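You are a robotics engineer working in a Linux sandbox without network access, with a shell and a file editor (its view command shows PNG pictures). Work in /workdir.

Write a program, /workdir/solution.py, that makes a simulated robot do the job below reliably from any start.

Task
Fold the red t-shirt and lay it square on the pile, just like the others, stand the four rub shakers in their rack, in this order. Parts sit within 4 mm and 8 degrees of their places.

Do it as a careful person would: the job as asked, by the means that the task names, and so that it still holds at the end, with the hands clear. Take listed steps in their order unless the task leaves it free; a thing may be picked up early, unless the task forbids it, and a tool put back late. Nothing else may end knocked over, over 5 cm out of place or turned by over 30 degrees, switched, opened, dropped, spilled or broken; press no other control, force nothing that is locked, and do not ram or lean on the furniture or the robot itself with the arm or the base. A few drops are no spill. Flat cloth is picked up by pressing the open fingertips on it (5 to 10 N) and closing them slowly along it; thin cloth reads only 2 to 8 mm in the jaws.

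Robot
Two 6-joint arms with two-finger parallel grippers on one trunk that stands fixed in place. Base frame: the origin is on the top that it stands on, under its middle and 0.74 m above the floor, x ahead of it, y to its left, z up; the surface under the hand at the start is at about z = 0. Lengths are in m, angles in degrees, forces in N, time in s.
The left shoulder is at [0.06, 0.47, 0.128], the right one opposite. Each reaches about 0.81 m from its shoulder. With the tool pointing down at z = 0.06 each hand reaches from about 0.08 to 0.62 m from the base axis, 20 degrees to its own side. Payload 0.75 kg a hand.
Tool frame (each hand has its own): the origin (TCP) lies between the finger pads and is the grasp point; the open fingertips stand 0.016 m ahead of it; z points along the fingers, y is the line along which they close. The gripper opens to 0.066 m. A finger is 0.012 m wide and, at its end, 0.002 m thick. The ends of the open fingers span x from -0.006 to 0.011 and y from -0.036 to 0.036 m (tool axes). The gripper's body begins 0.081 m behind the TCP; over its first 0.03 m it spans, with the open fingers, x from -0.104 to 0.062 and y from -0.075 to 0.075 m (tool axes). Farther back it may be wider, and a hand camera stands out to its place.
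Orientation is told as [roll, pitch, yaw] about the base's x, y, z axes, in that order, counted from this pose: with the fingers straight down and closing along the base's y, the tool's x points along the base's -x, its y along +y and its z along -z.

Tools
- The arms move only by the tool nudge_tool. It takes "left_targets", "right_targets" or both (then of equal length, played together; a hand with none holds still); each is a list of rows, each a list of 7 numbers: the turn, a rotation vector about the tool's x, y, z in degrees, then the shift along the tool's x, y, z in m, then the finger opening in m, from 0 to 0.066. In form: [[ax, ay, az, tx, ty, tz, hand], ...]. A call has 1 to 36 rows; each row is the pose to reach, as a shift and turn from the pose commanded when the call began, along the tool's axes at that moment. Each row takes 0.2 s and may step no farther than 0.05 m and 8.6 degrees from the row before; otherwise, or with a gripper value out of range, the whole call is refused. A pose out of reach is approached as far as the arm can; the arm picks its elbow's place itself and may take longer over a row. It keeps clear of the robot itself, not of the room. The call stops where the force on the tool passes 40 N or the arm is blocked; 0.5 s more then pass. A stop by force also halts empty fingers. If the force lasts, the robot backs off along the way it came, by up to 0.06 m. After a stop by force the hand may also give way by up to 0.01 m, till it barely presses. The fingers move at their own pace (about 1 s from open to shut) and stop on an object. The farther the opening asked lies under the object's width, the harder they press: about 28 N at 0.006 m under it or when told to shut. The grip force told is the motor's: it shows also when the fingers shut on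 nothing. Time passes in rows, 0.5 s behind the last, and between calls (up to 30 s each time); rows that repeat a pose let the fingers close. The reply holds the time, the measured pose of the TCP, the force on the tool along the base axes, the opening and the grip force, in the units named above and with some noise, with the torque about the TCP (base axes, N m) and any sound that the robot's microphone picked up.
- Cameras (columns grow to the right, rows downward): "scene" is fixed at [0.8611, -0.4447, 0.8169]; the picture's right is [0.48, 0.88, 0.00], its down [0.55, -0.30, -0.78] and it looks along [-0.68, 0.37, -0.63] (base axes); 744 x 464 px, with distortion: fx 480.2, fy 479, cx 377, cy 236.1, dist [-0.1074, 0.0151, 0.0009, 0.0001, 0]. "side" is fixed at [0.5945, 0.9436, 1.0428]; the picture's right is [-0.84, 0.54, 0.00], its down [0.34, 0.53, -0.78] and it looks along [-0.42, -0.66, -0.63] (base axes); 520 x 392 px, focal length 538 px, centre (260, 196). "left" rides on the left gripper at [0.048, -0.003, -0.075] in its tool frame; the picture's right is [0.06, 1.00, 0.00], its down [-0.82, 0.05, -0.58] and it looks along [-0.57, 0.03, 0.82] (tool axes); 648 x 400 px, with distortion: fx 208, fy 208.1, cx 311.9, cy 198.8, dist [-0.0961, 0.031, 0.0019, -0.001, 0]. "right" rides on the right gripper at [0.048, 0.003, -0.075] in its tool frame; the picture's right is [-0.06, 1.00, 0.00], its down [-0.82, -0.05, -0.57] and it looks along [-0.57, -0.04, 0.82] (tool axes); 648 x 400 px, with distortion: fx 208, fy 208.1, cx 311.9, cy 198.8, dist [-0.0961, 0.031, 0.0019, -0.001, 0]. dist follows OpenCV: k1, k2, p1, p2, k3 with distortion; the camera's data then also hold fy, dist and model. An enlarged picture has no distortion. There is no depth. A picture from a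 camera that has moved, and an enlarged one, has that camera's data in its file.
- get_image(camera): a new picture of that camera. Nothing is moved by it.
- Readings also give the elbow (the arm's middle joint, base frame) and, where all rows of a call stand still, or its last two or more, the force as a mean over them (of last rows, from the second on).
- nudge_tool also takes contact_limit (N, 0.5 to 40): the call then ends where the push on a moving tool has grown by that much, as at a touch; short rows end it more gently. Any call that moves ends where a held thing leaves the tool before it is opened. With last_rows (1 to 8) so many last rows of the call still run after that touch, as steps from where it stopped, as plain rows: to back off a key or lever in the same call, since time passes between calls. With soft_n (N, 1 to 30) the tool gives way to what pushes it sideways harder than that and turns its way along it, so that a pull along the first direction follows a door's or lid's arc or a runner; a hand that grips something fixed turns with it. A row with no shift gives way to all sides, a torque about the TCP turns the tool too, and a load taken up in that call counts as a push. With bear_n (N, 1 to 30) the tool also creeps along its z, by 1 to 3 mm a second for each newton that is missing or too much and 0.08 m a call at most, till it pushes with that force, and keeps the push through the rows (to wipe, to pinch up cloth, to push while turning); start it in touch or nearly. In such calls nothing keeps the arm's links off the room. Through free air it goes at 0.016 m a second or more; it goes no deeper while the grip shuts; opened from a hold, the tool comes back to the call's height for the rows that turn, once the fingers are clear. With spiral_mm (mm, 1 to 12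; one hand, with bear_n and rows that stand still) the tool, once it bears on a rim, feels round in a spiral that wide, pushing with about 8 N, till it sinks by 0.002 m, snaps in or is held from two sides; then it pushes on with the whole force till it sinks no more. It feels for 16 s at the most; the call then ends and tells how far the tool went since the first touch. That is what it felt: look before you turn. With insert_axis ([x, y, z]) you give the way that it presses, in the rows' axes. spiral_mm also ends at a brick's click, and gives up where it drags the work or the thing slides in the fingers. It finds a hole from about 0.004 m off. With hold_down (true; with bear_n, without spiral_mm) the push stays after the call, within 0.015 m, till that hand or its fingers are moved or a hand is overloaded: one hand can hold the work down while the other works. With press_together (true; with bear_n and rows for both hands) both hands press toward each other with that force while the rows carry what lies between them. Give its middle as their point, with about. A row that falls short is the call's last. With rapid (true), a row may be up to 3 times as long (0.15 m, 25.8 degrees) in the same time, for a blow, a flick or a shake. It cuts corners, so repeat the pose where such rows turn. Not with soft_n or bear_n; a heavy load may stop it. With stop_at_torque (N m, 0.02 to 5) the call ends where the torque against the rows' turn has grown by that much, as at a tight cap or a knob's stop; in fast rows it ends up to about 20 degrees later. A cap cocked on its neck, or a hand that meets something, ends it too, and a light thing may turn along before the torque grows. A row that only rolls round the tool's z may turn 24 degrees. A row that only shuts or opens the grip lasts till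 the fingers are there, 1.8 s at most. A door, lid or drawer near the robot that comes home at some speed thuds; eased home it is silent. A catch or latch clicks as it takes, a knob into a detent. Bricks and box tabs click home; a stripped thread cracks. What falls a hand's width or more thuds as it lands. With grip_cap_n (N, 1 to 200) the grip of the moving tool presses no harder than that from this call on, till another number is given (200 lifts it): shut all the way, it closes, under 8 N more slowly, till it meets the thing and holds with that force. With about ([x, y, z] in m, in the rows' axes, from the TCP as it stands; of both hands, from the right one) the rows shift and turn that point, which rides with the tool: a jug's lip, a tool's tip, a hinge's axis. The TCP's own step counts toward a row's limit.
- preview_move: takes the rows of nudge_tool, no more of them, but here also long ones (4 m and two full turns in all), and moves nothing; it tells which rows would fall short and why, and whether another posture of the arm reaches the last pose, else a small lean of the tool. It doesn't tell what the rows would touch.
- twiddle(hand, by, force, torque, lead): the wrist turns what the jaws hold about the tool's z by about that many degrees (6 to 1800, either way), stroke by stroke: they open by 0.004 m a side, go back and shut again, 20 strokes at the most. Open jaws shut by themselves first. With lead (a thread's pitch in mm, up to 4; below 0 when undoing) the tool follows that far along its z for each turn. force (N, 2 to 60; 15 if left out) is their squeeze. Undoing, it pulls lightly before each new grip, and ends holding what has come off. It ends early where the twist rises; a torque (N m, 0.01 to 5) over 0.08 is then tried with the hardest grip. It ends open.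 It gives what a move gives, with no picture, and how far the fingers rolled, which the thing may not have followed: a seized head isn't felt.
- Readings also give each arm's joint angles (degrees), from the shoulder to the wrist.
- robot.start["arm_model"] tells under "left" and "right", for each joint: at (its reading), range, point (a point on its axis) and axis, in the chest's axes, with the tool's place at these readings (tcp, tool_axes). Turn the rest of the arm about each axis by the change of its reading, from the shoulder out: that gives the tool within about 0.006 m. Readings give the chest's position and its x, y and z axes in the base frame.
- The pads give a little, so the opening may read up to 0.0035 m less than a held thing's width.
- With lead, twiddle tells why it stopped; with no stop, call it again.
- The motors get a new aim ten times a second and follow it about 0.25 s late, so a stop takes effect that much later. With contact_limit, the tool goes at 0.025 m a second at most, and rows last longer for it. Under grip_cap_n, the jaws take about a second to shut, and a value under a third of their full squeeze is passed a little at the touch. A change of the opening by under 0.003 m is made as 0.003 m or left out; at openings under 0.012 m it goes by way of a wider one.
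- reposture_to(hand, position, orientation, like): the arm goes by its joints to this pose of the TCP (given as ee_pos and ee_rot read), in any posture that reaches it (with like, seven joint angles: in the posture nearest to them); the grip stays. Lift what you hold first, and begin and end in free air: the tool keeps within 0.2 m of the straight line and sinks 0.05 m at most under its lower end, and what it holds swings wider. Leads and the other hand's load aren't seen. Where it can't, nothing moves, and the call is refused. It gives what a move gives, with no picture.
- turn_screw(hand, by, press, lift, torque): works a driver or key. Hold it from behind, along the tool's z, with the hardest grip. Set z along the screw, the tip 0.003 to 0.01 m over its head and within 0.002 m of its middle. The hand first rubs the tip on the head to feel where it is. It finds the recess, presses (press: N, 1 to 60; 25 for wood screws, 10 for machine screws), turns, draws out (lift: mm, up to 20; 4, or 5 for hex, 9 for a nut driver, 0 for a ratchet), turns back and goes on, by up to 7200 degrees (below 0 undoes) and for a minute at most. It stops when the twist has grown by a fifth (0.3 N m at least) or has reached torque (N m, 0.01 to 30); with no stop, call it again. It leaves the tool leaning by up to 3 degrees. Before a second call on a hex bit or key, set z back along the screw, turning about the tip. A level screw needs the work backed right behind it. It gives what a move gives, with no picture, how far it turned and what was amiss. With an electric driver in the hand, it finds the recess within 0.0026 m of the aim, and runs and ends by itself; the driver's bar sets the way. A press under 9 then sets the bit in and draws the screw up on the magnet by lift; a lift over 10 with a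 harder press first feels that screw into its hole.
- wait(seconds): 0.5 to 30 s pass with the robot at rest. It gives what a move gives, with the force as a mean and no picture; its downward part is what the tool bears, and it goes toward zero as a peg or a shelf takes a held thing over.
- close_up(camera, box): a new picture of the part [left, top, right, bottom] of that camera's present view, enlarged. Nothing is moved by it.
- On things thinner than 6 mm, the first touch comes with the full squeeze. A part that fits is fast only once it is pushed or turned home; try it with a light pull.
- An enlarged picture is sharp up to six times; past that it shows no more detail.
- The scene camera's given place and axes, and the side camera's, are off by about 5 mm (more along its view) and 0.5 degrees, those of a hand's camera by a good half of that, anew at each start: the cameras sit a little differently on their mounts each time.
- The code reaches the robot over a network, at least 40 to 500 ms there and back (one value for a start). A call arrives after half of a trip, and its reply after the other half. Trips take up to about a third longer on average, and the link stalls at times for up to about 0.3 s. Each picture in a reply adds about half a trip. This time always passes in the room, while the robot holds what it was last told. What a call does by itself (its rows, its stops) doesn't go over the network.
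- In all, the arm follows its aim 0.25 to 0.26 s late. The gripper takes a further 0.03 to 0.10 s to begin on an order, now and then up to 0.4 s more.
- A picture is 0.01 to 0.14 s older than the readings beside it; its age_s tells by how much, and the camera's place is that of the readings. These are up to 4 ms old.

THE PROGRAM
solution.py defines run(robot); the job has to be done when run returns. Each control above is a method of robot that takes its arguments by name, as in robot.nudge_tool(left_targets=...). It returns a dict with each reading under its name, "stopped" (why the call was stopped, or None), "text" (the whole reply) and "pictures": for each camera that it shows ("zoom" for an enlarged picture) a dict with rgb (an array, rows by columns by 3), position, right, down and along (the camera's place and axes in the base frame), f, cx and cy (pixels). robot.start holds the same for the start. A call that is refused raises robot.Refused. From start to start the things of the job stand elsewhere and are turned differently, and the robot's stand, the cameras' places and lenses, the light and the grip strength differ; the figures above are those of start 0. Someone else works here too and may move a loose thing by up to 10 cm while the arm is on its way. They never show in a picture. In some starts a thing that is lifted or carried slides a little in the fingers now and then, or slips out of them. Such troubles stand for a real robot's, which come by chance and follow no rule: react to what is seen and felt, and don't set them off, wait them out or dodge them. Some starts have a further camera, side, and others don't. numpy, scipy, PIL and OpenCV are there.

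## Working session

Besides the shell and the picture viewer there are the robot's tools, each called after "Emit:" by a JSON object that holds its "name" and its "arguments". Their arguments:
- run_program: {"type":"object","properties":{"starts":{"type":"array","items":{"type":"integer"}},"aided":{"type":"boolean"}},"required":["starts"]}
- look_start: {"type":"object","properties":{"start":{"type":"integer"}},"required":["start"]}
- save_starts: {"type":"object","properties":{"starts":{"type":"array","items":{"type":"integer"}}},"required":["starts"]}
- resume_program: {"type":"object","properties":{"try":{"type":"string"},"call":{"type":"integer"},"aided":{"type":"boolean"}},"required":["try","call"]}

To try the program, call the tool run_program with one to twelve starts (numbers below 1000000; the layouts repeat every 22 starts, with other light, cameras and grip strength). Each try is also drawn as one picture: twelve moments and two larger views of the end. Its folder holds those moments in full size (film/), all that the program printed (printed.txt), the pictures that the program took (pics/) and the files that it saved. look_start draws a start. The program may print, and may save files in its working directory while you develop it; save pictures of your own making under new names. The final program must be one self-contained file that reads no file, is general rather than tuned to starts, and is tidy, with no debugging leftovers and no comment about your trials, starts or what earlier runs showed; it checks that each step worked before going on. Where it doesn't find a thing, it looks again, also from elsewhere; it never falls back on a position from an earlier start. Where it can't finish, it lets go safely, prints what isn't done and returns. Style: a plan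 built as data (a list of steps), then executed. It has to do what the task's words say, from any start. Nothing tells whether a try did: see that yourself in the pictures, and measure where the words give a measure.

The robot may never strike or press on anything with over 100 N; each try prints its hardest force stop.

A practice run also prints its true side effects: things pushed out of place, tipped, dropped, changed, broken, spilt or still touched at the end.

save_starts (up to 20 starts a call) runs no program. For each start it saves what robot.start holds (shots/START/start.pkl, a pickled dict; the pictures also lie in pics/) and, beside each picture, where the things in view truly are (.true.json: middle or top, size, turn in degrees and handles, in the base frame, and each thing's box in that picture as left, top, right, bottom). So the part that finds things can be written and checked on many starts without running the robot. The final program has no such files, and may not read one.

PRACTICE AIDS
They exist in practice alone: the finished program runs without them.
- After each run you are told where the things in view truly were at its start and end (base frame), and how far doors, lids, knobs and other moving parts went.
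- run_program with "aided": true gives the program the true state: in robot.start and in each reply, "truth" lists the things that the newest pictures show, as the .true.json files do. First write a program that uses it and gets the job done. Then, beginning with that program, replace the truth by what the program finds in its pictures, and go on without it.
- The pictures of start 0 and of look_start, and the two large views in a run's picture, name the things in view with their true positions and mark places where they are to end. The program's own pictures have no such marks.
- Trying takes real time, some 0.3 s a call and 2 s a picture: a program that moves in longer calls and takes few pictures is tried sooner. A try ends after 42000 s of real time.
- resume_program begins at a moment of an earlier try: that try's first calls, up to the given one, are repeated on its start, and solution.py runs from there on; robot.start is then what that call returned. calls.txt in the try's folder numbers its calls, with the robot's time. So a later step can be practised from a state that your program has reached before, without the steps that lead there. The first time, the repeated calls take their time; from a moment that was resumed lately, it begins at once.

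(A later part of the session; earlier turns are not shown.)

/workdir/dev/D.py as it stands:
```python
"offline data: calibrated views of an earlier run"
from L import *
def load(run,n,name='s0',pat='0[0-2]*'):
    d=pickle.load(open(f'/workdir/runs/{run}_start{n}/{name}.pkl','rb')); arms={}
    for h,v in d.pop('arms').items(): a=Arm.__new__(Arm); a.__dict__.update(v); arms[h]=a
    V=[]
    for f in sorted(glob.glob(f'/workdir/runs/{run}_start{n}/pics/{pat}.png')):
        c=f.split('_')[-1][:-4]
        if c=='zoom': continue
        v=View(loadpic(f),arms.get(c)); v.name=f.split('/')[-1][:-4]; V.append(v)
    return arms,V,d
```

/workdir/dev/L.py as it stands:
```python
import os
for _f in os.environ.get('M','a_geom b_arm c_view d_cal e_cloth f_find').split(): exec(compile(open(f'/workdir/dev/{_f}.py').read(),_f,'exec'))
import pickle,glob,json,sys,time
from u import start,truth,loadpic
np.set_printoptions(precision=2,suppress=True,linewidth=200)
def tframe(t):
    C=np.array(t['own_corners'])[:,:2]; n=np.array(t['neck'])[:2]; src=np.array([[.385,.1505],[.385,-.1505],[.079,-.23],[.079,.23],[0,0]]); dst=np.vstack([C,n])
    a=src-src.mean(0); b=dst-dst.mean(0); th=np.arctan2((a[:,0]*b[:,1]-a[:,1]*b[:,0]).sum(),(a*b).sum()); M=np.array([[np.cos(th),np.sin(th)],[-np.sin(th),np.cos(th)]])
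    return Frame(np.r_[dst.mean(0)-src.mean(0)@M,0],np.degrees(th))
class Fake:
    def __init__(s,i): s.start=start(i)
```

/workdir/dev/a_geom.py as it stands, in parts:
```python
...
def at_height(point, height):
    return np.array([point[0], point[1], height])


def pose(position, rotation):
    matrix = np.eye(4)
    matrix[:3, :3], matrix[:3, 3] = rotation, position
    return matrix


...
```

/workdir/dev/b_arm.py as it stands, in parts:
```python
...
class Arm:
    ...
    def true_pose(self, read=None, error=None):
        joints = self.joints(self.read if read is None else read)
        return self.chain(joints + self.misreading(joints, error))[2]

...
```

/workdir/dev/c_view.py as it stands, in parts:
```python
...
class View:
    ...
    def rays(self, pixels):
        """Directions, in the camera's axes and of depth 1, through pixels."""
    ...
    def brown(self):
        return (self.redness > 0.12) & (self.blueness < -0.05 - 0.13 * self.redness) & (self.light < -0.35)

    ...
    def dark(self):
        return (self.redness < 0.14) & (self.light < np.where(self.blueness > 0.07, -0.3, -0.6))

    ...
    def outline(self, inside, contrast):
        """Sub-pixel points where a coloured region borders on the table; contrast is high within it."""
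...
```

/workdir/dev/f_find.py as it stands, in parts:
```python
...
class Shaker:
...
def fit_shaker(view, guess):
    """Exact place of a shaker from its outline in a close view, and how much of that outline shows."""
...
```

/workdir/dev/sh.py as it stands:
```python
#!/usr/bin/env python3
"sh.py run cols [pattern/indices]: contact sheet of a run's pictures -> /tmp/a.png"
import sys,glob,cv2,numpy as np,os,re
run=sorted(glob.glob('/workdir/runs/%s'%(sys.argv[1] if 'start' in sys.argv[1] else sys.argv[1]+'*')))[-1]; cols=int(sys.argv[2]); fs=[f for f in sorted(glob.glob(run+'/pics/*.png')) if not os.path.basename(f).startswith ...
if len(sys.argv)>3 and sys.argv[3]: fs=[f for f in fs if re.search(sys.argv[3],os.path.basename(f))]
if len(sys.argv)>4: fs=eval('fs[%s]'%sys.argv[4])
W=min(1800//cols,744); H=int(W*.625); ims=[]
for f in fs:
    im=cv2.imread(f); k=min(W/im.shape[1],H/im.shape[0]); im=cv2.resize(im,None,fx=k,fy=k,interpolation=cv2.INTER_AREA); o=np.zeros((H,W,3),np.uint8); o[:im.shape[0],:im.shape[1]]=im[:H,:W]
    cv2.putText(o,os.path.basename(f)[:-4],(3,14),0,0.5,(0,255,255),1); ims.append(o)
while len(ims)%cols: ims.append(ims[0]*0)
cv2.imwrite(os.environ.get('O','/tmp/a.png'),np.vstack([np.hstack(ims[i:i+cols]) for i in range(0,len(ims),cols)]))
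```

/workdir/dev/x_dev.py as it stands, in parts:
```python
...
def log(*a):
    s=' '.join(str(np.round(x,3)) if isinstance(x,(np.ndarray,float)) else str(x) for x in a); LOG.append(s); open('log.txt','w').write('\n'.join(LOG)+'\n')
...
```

```bash
cd /workdir/runs; for n in 8 1 20; do echo == $n; cut -c1-260 012_start$n/log.txt | sed -E 's/([0-9]\.[0-9])[0-9]+/\1/g' | tr -s ' '; done; for n in 3 5 6 9 12 13 16; do sed -n 2,5p 012_start$n/log.txt| sed -E 's/([0-9]\.[0-9])[0-9]+/\1/g' | tr -s ' ' | tr '\n' ';'; echo; done
```

```text
== 8
cal [ 0.1 -0.1 0. ] 2.5 [0.9 0.9] 23.8
8 [(1.8, 1, 3), (1.4, 1, 10), (1.4, 1, 11), (1.2, 1, 11)]
rack [3.7 0.8 0. ] 0.9
rack [ 4.8 -0.8 0. ] 0.5
rack [5.6 0.8 0. ] 0.5
right fit [10.6 -5.4 -6.6] 0.7 -19 0
right fit [ 0.4 -0.4 -7.9] 0.7 -19 0
grip True 0.0 [ 0.0 0.7 -0.8]
carried True None 0.0
down [ 7.0 1.3 19.1] None
spiral [ 7.1 -2.2 2.8] clock: 76.5
left_ee_pos: [0.4, 0.2, 0.3]
left_ee_rot: [-4.5, -0.6, 1.0]
left_wrist_force: [0.6, -0.6, 0.1]
left_mean force: [0.3, 0.1, 0.8]
left_moment: [-0.0, -0.0, -0.0]
left_gripper_width: 0.0
left_gripper_force: 0.1
left_joint angles: [25.6, 8.5, 0.0, 56.4, 4.0, 112.6, 28.2]
lef
placed [ 8.1 -3.7 -5.5] 0.5 79.2
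rack [8.4 0.7 0. ] 0.8
right fit [ 6.9 -3.0 -6.2] 0.6 36 0
grip True 0.0 [ 0.2 -0.0 0.6]
carried True None 0.0
down [ 2.6 -0.7 19.6] None
spiral [11.1 -1.6 4.4] clock: 112.5
left_ee_pos: [0.3, 0.2, 0.3]
left_ee_rot: [-4.4, -0.6, 1.1]
left_wrist_force: [-0.2, -0.5, -0.5]
left_mean force: [0.2, 0.0, 0.0]
left_moment: [-0.0, -0.0, -0.0]
left_gripper_width: 0.0
left_gripper_force: 0.0
left_joint angles: [25.6, 8.4, 0.0, 56.4, 4.0, 112.6, 28.2]

placed [-12.0 9.3 47.2] 0.4 115.4
rack [7.0 1.0 0. ] 0.2
left fit [-3.2 -4.5 -4.9] 0.7 -103 0
grip True 0.0 [-0.4 -0.3 -0.3]
carried True None 0.0
down [ 1.0 -0.5 4.5] None
placed [ 4.9 -7.2 0.0] 0.0 140.9
right fit [3.5 7.5 0.0] 0.0 67 0
LOST
right fit [2.9 4.9 0.0] 0.1 67 0
LOST
right fit [2.2 5.3 0.0] 0.0 67 0
LOST
grip True 0.0 [-0.2 -0.1 -1.3]
carried True None 0.0
down [ 5.9 2.1 17.1] None
spiral [13.4 2.5 1.7] clock: 183.9
left_ee_pos: [0.2, 0.2, 0.2]
left_ee_rot: [-4.8, 1.4, 1.7]
left_wrist_force: [-0.5, 0.4, -0.6]
left_mean force: [1.4, -1.1, 0.4]
left_moment: [-0.0, 0.1, -0.0]
left_gripper_width: 0.0
left_gripper_force: 0.2
left_joint angles: [34.5, -12.6, 0.0, 96.5, 4.7, 94.4, 36.7]

placed [14.8 3.0 -3.1] 0.5 186.9
rack [15.4 9.0 0. ] -1.1
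left fit [-2.9 -0.7 -4.3] 0.7 -41 0
grip True 0.0 [-0.9 -0.7 -1.5]
carried False None 0.0
down [ 0.0 -0.9 -5.7] None
placed [0. 0. 0.] 0.0 215.0
right fit [0. 0. 0.] 0.0 67 0
LOST
right fit [ 8.2 1.3 -7.8] 0.5 67 0
right fit [-0.3 0.1 4.5] 0.6 67 0
grip True 0.0 [1.2 1.8 1.2]
carried True None 0.0
down [3.9 4.6 9.2] None
spiral [ 7.7 -2.4 8.7 ] clock: 264.4
left_ee_pos: [0.2, 0.2, 0.2]
left_ee_rot: [-5.1, 0.9, 3.0]
left_wrist_force: [1.4, -1.0, 0.0]
left_mean force: [1.3, -0.8, 0.4]
left_moment: [0.0, -0.0, -0.0]
left_gripper_width: 0.0
left_gripper_force: 0.1
left_joint angles: [33.8, -13.5, 0.0, 96.4, 4.7, 94.7, 37.3]
le
placed [-11.4 -10.1 41.0] 0.2 267.4
rack [15.6 8.7 0. ] -1.2
[([0.4, -0.4, 0.0], 0), ([0.3, -0.4, 0.0], 0), ([0.2, -0.2, 0.0], 91), ([0.1, 0.4, 0.0], 90)]
== 1
cal [0.1 0.0 0. ] 2.3 [0.9 0.9] 25.4
1 [(1.9, 1, 5), (1.1, 1, 13), (0.9, 1, 10), (0.6, 1, 15)]
rack [-1.7 0.4 0. ] 0.2
rack [-0.8 -0.6 0. ] -0.0
rack [-0.9 -0.2 0. ] 0.1
right fit [ 3.6 1.7 -0.6] 0.6 22 0
grip True 0.0 [-1.3 -1.4 -0.2]
carried True None 0.0
down [5.8 1.7 4.5] None
placed [ 9.5 1.1 -0.4] 0.6 76.2
rack [ 2.1 -0.9 0. ] 0.5
right fit [ 3.0 1.1 -3.3] 0.7 100 0
grip True 0.0 [-0.0 0.2 -0.3]
carried True None 0.0
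down [ 7.0 4.0 10.3] None
spiral [14.5 -0.4 5.3] clock: 120.3
left_ee_pos: [0.4, 0.4, 0.3]
left_ee_rot: [0.5, -0.4, 0.7]
left_wrist_force: [-0.7, 0.1, -0.7]
left_mean force: [-0.5, -0.1, -0.1]
left_moment: [0.0, -0.0, 0.0]
left_gripper_width: 0.0
left_gripper_force: 0.0
left_joint angles: [6.7, 1.5, 0.0, 66.2, -0.6, 112.0, 7.1]
le
placed [-8.0 -0.6 15.8] 0.1 123.5
rack [ 9.3 -1.1 0. ] -2.5
left fit [ 1.0 -1.4 -1.4] 0.7 -93 0
grip True 0.0 [-1.1 0.6 0.3]
carried True None 0.0
down [-0.3 -2.0 -0.0] None
placed [0. 0. 0.] 0.0 151.3
right fit [4.1 6.5 0.0] 0.1 67 0
LOST
right fit [5.4 8.5 0.0] 0.1 67 0
LOST
right fit [4.4 8.3 0.0] 0.1 67 0
LOST
grip True 0.0 [0.2 0.7 0.2]
carried True None 0.0
down [ 1.5 1.0 21.8 ] None
spiral [ 5.8 -5.2 21.2] clock: 199.9
left_ee_pos: [0.3, 0.3, 0.2]
left_ee_rot: [-0.6, -1.5, 0.6]
left_wrist_force: [1.1, -0.6, 0.4]
left_mean force: [1.2, -0.9, 0.4]
left_moment: [0.0, 0.0, -0.0]
left_gripper_width: 0.0
left_gripper_force: 0.0
left_joint angles: [34.3, -13.7, 0.0, 97.1, -0.4, 95.0, 34.8]
l
placed [ 9.4 -9.1 2.9] 0.6 203.1
rack [ 5.5 -4.2 0. ] -1.2
left fit [ 2.1 -0.4 -2.5 ] 0.7 -18 12
grip True 0.0 [-0.9 0.4 0.0]
carried True None 0.0
down [ 0.1 -2.0 -0.2] None
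placed [0. 0. 0.] 0.0 233.3
right fit [10.9 6.4 0.0] 0.1 67 0
LOST
right fit [5.2 8.7 0.0] 0.1 67 0
LOST
right fit [5.9 8.6 0.0] 0.1 67 0
LOST
grip True 0.0 [-1.5 -1.8 -2.0]
carried True None 0.0
down [ 1.6 1.1 19.4] None
spiral [-3.4 11.9 19.6] clock: 279.5
left_ee_pos: [0.3, 0.3, 0.2]
left_ee_rot: [0.0, -1.0, 0.6]
left_wrist_force: [1.1, -1.6, -0.2]
left_mean force: [1.1, -1.2, 0.3]
left_moment: [-0.0, 0.0, 0.0]
left_gripper_width: 0.0
left_gripper_force: 0.0
left_joint angles: [35.0, -12.7, 0.0, 96.0, -0.5, 95.9, 35.5]
l
placed [-14.9 -6.4 9.7] 0.3 283.5
rack [-3.5 0.7 0. ] -1.9
[([0.3, -0.3, 0.0], 0), ([0.3, -0.3, 0.0], 0), ([0.3, -0.2, 0.0], 76), ([0.3, -0.2, 0.0], 0)]
== 20
cal [ 0.0 -0.0 0. ] 1.3 [0.9 0.9] 22.5
20 [(1.3, 1, 6), (1.1, 1, 14), (1.1, 1, 13), (0.9, 1, 10)]
rack [-6.2 -0.7 0. ] -0.5
rack [-5.0 -0.8 0. ] -0.8
rack [-5.3 -0.3 0. ] -0.1
right fit [-1.6 4.5 -1.8] 0.8 97 24
grip True 0.0 [ 0.7 0.1 -0.9]
carried False None 0.0
down [2.3 1.5 4.0] None
placed [-17.3 27.7 130.3] 0.5 77.0
rack [-5.8 -0.3 0. ] -0.3
right fit [-0.6 3.8 -1.1] 0.6 85 0
grip True 0.0 [-0.6 -1.5 -1.7]
carried True None 0.0
down [ 5.8 0.6 11.0] None
spiral [14.9 1.3 -3.2] clock: 119.0
left_ee_pos: [0.3, 0.3, 0.3]
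left_ee_rot: [0.2, 3.8, 4.0]
left_wrist_force: [-0.7, 0.4, -0.6]
left_mean force: [-0.2, 0.1, -0.0]
left_moment: [0.0, -0.0, 0.0]
left_gripper_width: 0.0
left_gripper_force: 0.1
left_joint angles: [32.2, -6.1, 0.0, 75.1, 2.4, 114.2, 37.0]
lef
placed [-5.4 5.6 44.4] 0.4 122.8
rack [ 4.8 -2.0 0. ] -2.8
left fit [ 2.0 1.4 -0.2] 0.7 -64 0
grip True 0.0 [ 0.4 0.5 -0.4]
carried True None 0.0
down [ 1.2 -0.0 -2.2] None
placed [0. 0. 0.] 0.0 148.5
right fit [ 6.4 10.1 0.0] 0.1 67 0
LOST
right fit [4.2 8.4 0.0] 0.1 67 0
LOST
right fit [4.2 8.2 0.0] 0.1 67 0
LOST
grip True 0.0 [-1.2 -0.9 -2.2 ]
carried True None 0.0
down [ 1.4 0.1 18.7] None
spiral [ 9.7 -6.5 2.2] clock: 186.1
left_ee_pos: [0.2, 0.3, 0.2]
left_ee_rot: [-0.8, 3.9, 4.6]
left_wrist_force: [-1.2, 0.2, -1.6]
left_mean force: [1.8, -1.2, 0.7]
left_moment: [0.0, -0.0, 0.0]
left_gripper_width: 0.0
left_gripper_force: 0.1
left_joint angles: [32.8, -13.5, 0.0, 96.7, 3.1, 99.4, 37.8]
lef
placed [14.1 -4.6 1.1] 0.6 188.8
rack [ 3.9 -1.6 0. ] -2.4
left fit [ 3.4 1.2 -0.2] 0.7 -86 0
grip True 0.0 [ 1.4 -0.9 -1.4]
carried True None 0.0
down [-0.3 -0.5 -3.1 ] None
placed [0. 0. 0.] 0.0 211.4
right fit [6.8 8.9 0.0] 0.1 67 0
LOST
right fit [4.0 8.3 0.0] 0.1 67 0
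LOST
right fit [4.2 9.1 0.0] 0.1 67 0
LOST
grip True 0.0 [-0.3 -0.3 -0.6]
carried True None 0.0
down [-0.1 1.0 19.3 ] None
spiral [ 6.6 -3.5 2.0 ] clock: 254.4
left_ee_pos: [0.2, 0.3, 0.2]
left_ee_rot: [-0.9, 3.7, 4.4]
left_wrist_force: [-0.6, 0.5, -0.8]
left_mean force: [1.6, -1.2, 0.6]
left_moment: [0.0, -0.0, 0.0]
left_gripper_width: 0.0
left_gripper_force: 0.0
left_joint angles: [33.7, -13.7, 0.0, 96.4, 3.0, 99.7, 38.6]
lef
placed [11.6 0.3 -2.8] 0.4 257.3
rack [-2.0 -4.3 0. ] -1.0
[([0.0, -0.3, 0.0], 0), ([0.2, -0.4, 0.0], 0), ([0.3, -0.3, 0.0], 0), ([0.2, -0.3, 0.0], 0)]
3 [(1.9, 1, 5), (0.9, 1, 11), (0.9, 1, 17), (0.7, 1, 4)];rack [-3.3 0.6 0. ] -0.0;rack [-2.6 -0.6 0. ] -0.0;rack [-2.4 2.9 0. ] -0.0;
5 [(1.7, 1, 2), (1.6, 1, 2), (1.3, 1, 8), (1.1, 1, 5), (0.5, 0, 74)];rack [-1.9 1.0 0. ] 0.0;rack [-1.1 -0.1 0. ] -0.4;rack [-1.3 -0.1 0. ] 0.0;
6 [(1.4, 1, 3), (1.0, 1, 24), (0.8, 1, 9), (0.7, 1, 3)];rack [2.2 2.5 0. ] 1.1;rack [3.2 0.0 0. ] 0.6;rack [3.4 1.8 0. ] 1.2;
9 [(1.3, 1, 9), (1.2, 1, 8), (1.0, 1, 5), (0.8, 1, 2)];rack [0.0 1.6 0. ] 0.3;rack [1.0 0.7 0. ] 0.5;rack [0.7 2.9 0. ] 0.7;
12 [(2.1, 1, 12), (1.2, 1, 16), (1.0, 1, 3), (0.9, 1, 14)];rack [-1.3 1.0 0. ] -0.0;rack [-1.0 -0.1 0. ] -0.5;rack [-0.3 -0.0 0. ] -0.0;
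13 [(1.4, 1, 3), (1.1, 1, 11), (1.1, 1, 4), (0.8, 1, 8)];rack [ 2.0 -0.3 0. ] 0.1;rack [ 2.4 -0.4 0. ] 0.4;rack [ 3.2 -0.2 0. ] 0.5;
16 [(1.4, 1, 7), (1.0, 1, 3), (0.8, 1, 13), (0.6, 1, 13)];rack [-1.9 -0.6 0. ] 0.1;rack [-1.2 -0.9 0. ] -0.1;rack [-0.7 -0.4 0. ] 0.0;
```

```bash
cd /workdir/dev
grep -n "" ../runs/012_start1/calls.txt | sed -n '38,62p' | cut -c1-110; python3 sh.py 012_start1 4 'right' '10:22'
```

```text
38:38 55.1 s get_image
39:39 57.8 s nudge_tool
40:40 58.1 s get_image
41:41 60.5 s nudge_tool
42:42 61.5 s nudge_tool
43:43 61.9 s get_image
44:44 64.1 s nudge_tool
45:45 67.4 s nudge_tool
46:46 68.5 s nudge_tool
47:47 68.9 s get_image
48:48 72.4 s nudge_tool
49:49 74.5 s nudge_tool
50:50 76.2 s nudge_tool
51:51 76.7 s get_image
52:52 79.1 s nudge_tool
53:53 79.5 s get_image
54:54 84.2 s nudge_tool
55:55 84.6 s get_image
56:56 86.8 s nudge_tool
57:57 87.8 s nudge_tool
58:58 88.2 s get_image
59:59 90.4 s nudge_tool
60:60 95.5 s nudge_tool
61:61 96.6 s nudge_tool
62:62 97.7 s nudge_tool
```

View /tmp/a.png

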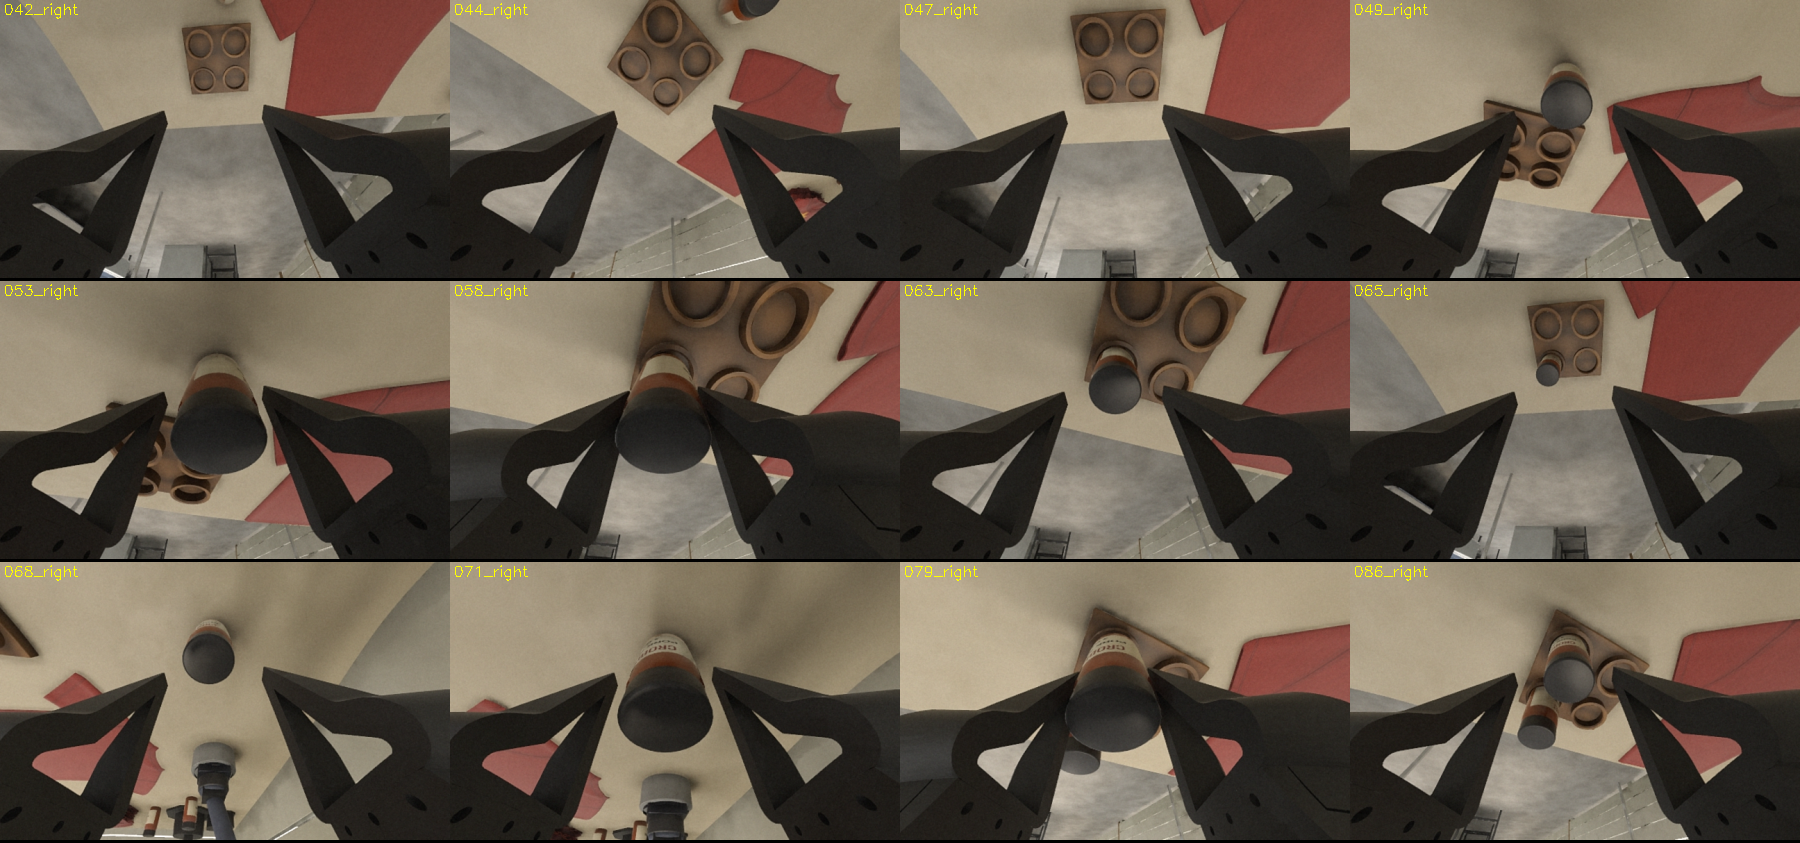

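```bash
cd /workdir/runs; for n in 1 3 5 6 8 9 12 13 16 20; do echo $n $(grep -E '^(grip|carried)' 012_start$n/log.txt | awk '{if($1=="grip")printf "%s/",$3; else printf "%s%s ",substr($2,1,1),$4}'); done; cat 012_start20/printed.txt | head; cd ../dev; cat > t13.py <<'E'
from D import *
ims=[]
for n in (1,3,5,6,8,9,12,13,16,20):
    L=open(f'/workdir/runs/012_start{n}/log.txt').read().split('\n'); arms,V,d=load('012',n,pat='*')
    V=[v for v in V if v.arm]; row=[]
    # carried views: tool low, after a view at grasp height
    z=[(v.told@np.linalg.inv(v.arm.mount))[2,3] for v in V]
    for i in range(1,len(V)):
        if z[i-1]<.085 and z[i]<.125: row.append(V[i].rgb[90:300,240:390,::-1])
    row=(row+[row[0]*0]*6)[:6]; im=np.hstack(row).copy(); cv2.putText(im,str(n),(3,20),0,.7,(0,255,255),2); ims.append(im)
cv2.imwrite('/tmp/a.png',np.hstack([np.vstack(ims[:5]),np.vstack(ims[5:])]))
E
python3 -W ignore t13.py
```

```text
1 0.045/T0.045 0.045/T0.045 0.045/T0.045 0.045/T0.045 0.045/T0.045 0.044/T0.044
3 0.044/T0.044 0.045/T0.045 0.045/T0.045 0.045/T0.045 0.045/T0.045 0.045/T0.045
5 0.045/T0.045 0.045/T0.045 0.045/T0.045 0.045/T0.045 0.045/T0.045 0.045/T0.043
6 0.045/T0.045 0.045/T0.045 0.045/T0.045 0.045/T0.045 0.045/T0.045 0.045/T0.045
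8 0.045/T0.045 0.045/T0.045 0.044/T0.044 0.045/T0.045 0.045/F0.0 0.045/T0.045
9 0.045/T0.045 0.045/T0.045 0.045/T0.045 0.045/T0.045 0.045/T0.045 0.045/T0.045
12 0.045/T0.045 0.045/T0.045 0.045/T0.045 0.045/T0.045 0.045/T0.045 0.045/T0.045
13 0.045/T0.045 0.045/T0.045 0.045/T0.045 0.045/T0.045 0.045/T0.045 0.045/T0.045
16 0.045/T0.045 0.045/T0.045 0.045/T0.045 0.045/T0.045 0.045/T0.045 0.045/T0.045
20 0.045/F0.0 0.045/T0.045 0.045/T0.045 0.045/T0.045 0.045/T0.045 0.045/T0.045
```

View /tmp/a.png

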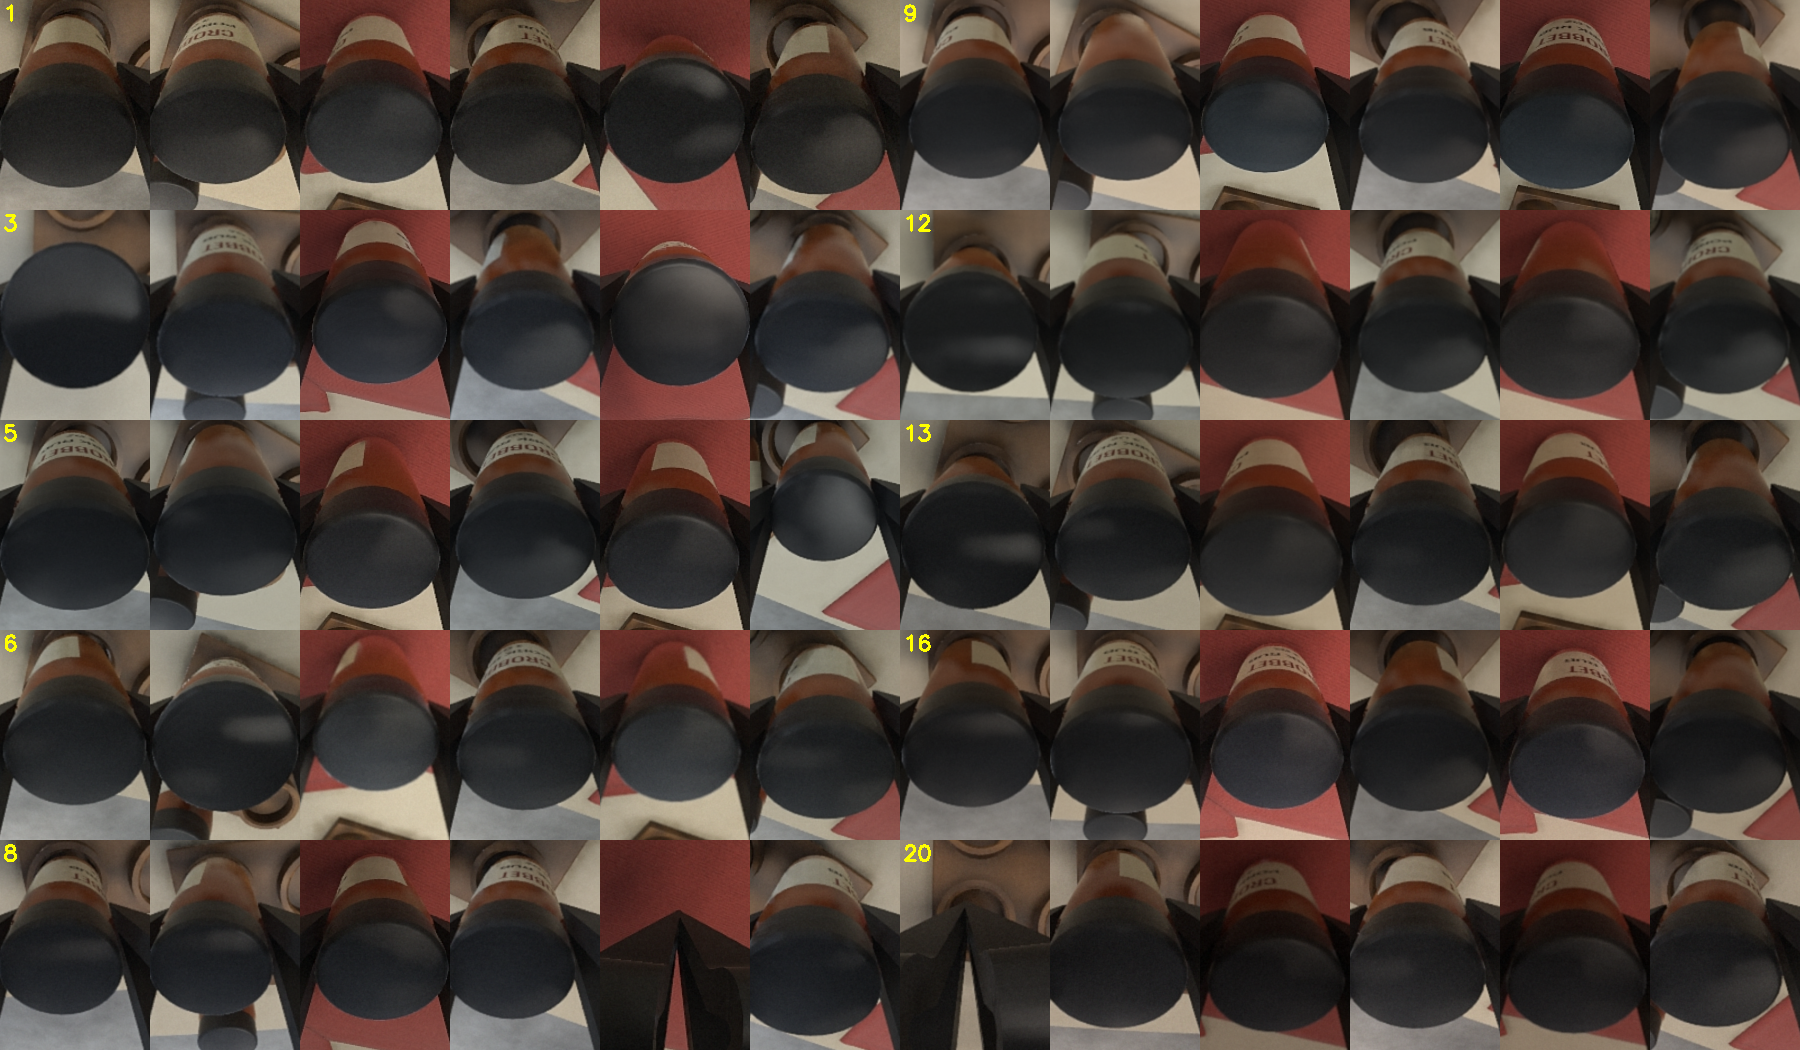

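```bash
cd /workdir/dev; cat > t14.py <<'E'
from D import *
def dirs(v):
    r=v.rays(v.outline(v.dark()|v.brown(),-v.colour[...,2])); return r@v.pose[:3,:3].T/np.linalg.norm(r,axis=1,keepdims=True)
def miss(v,D,c,R1,R2,hc=.014):
    off=v.pose[:3,3]-c; P=off+D[:,None]*(-(D@off)[:,None]+np.arange(-.055,.055,.0005))[...,None]; r=np.linalg.norm(P[...,:2],axis=2)
    def sd(R,z0,z1): o=np.stack([r-R,abs(P[...,2]-(z0+z1)/2)-(z1-z0)/2]); return (np.minimum(o.max(0),0)+np.linalg.norm(np.maximum(o,0),axis=0)).min(1)
    return np.minimum(sd(R1,.046-hc,.046),sd(R2,-.046,.046-hc))
res=[]
for n in (1,3,5,6,8,9,12,13,16,20):
    arms,V,d=load('012',n,pat='*'); V=[v for v in V if v.arm]; T=[v.arm.true_pose(v.told@np.linalg.inv(v.arm.mount)) for v in V]
    for i in range(1,len(V)):
        if T[i][2,3]<.075 and abs(T[i][1,3])>.1 and T[i-1][2,3]>.11 and T[i][2,2]<-.99:
            g=Shaker(at_height(T[i][:3,3],.046),Z); a,qa=fit_shaker(V[i-1],g); b,qb=fit_shaker(V[i],g); R=T[i][:3,:3]
            DD=[(v,D[abs(miss(v,D,a.centre,.023,.023))<.004]) for v in V[i-1:i+1] for D in [dirs(v)]]
            x=least_squares(lambda c:np.concatenate([miss(v,D,c[:3],c[3],c[4]) for v,D in DD]),np.r_[a.centre,.023,.022],loss='soft_l1',f_scale=.0004,x_scale=.001).x
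            r=np.r_[(a.centre-g.centre)@R,(b.centre-g.centre)@R,(x[:3]-g.centre)@R,x[3:]]*1000; res.append(r); print(n,V[i].name,r.round(1),round(qa,2),round(qb,2))
print(np.median(res,0),np.std(res,0))
E
python3 -W ignore t14.py | tail -32
```

```text
3 066_right [  -0.6   -1.1    1.6   29.2  -14.4 -141.7    0.8   -1.1   -1.8   22.1   22.5] 0.51 1.27
3 087_left [ 1.3 -0.6  2.6  1.2 -0.5  0.4  3.5 -0.8 -2.  22.  21.9] 0.88 0.63
5 053_right [  0.3  -0.8   0.2   2.   -1.5 -16.7   3.2  -0.8  -4.4  22.2  21.5] 0.74 0.65
5 074_right [  1.3  -1.2   3.3  10.7  -6.5 -54.2   2.5  -1.1   1.1  22.5  22.2] 0.53 0.57
5 096_left [ 0.8 -0.3  3.6  0.3  0.   2.   2.6 -0.4 -0.1 22.3 22.4] 0.76 0.9
5 139_left [ -0.1  -0.4   3.    2.5  -1.2 -21.9   1.7  -0.5  -0.5  22.3  22.5] 0.72 0.54
6 056_right [ 1.5  0.6  1.3  6.1  2.2 -4.2  3.6  0.8 -2.5 22.5 21.2] 0.7 0.76
6 098_left [  0.6   0.1   3.    3.2  -0.8 -13.8   2.7  -0.1  -1.2  22.2  22.3] 0.77 0.59
6 142_left [-1.   0.9  2.6 -0.4  1.3 -0.6  1.   0.9 -1.9 22.3 21.6] 0.74 1.0
8 054_right [ 1.3 -0.2  7.9  8.4  0.9  0.2  3.8 -0.1  3.  22.2 21.8] 0.74 0.53
8 074_right [ 0.1 -0.   6.2 -0.7 -0.5  4.9  2.6  0.4  2.1 22.5 20.8] 0.69 0.63
8 094_left [  0.7  -0.3   5.    4.5  -1.7 -13.3   3.2  -0.5   0.9  22.3  22.4] 0.78 0.75
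8 140_left [ 0.3  0.6  4.3  5.6 -1.6  0.1  1.6  1.   1.6 22.4 22.7] 0.79 0.49
8 165_right [  0.9  -0.4  -4.6   4.9   1.3 -10.2   3.6  -0.2  -9.   22.4  22. ] 0.66 0.59
9 049_right [ -1.2   0.    2.7   2.5  -1.2 -18.2   3.8   0.2  -7.   21.2  20.1] 0.59 0.84
9 068_right [ -0.3  -0.8   3.7   2.4  -0.8 -21.    2.   -0.7  -0.8  22.2  22.1] 0.77 0.75
9 087_left [-0.5 -0.2  2.7  6.9 -4.3 -7.7  1.3 -0.2 -0.6 22.4 22. ] 0.52 0.32
9 134_left [-0.8  0.7 -0.   2.6 -1.3 -4.5  0.8  0.6 -3.7 22.2 22.5] 0.82 0.75
12 077_right [   1.4    1.    -0.1   34.9  -14.3 -142.8   50.     2.8 -117.2    1.     0.1] 0.24 0.94
12 098_left [  1.1   0.1  -0.4  11.1  -5.1 -11.2   3.3   0.   -4.   22.3  22.4] 0.71 0.53
12 143_left [ 0.9  0.4 -1.4  0.9  0.1 -2.9  2.3  0.2 -4.2 22.4 22.4] 0.82 0.94
13 075_right [-0.5 -0.8  3.3  3.4  1.2 -0.2  0.8 -0.9  0.7 22.5 22.5] 0.74 0.48
13 096_left [ 0.2 -0.6  2.2  4.9  0.1 -2.4  2.1 -0.7 -0.8 22.6 22.9] 0.76 0.71
13 146_left [ 1.  -0.2  6.3  1.1 -0.1  3.6  2.8 -0.2  1.7 22.1 22.3] 0.77 0.86
16 055_right [ 0.3 -0.8  4.   0.3 -1.1  1.4  2.7 -0.8 -1.  22.1 20.9] 0.8 0.82
16 072_right [ 0.1  0.1  3.4  3.8  1.8  0.3  2.2  0.2 -0.7 22.2 22.1] 0.77 0.49
16 093_left [ 0.7 -0.5  3.6  0.8  0.1  1.4  2.8 -0.4 -0.6 22.3 22.2] 0.81 0.88
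16 143_left [ 0.   0.2  2.2  4.2 -1.4 -1.7  1.8  0.3 -1.  22.4 22.6] 0.85 0.53
20 075_right [-1.5  1.6  1.1 -1.2  1.7 -0.5  0.3  1.9 -2.2 22.3 22.1] 0.64 0.53
20 098_left [-0.4 -0.5  0.3  2.6 -2.6 -2.2  2.6 -0.9 -5.6 21.9 22. ] 0.76 0.43
20 140_left [ 0.  -0.5  0.3  3.4 -2.3 -3.4  1.7 -0.7 -2.7 22.4 22.6] 0.76 0.62
[ 0.18 -0.21  2.63  2.92 -0.81 -3.13  2.4  -0.18 -0.97 22.28 22.25] [ 0.89  0.69  2.35  7.43  3.69 33.69  8.21  0.86 19.71  3.61  3.78]
```

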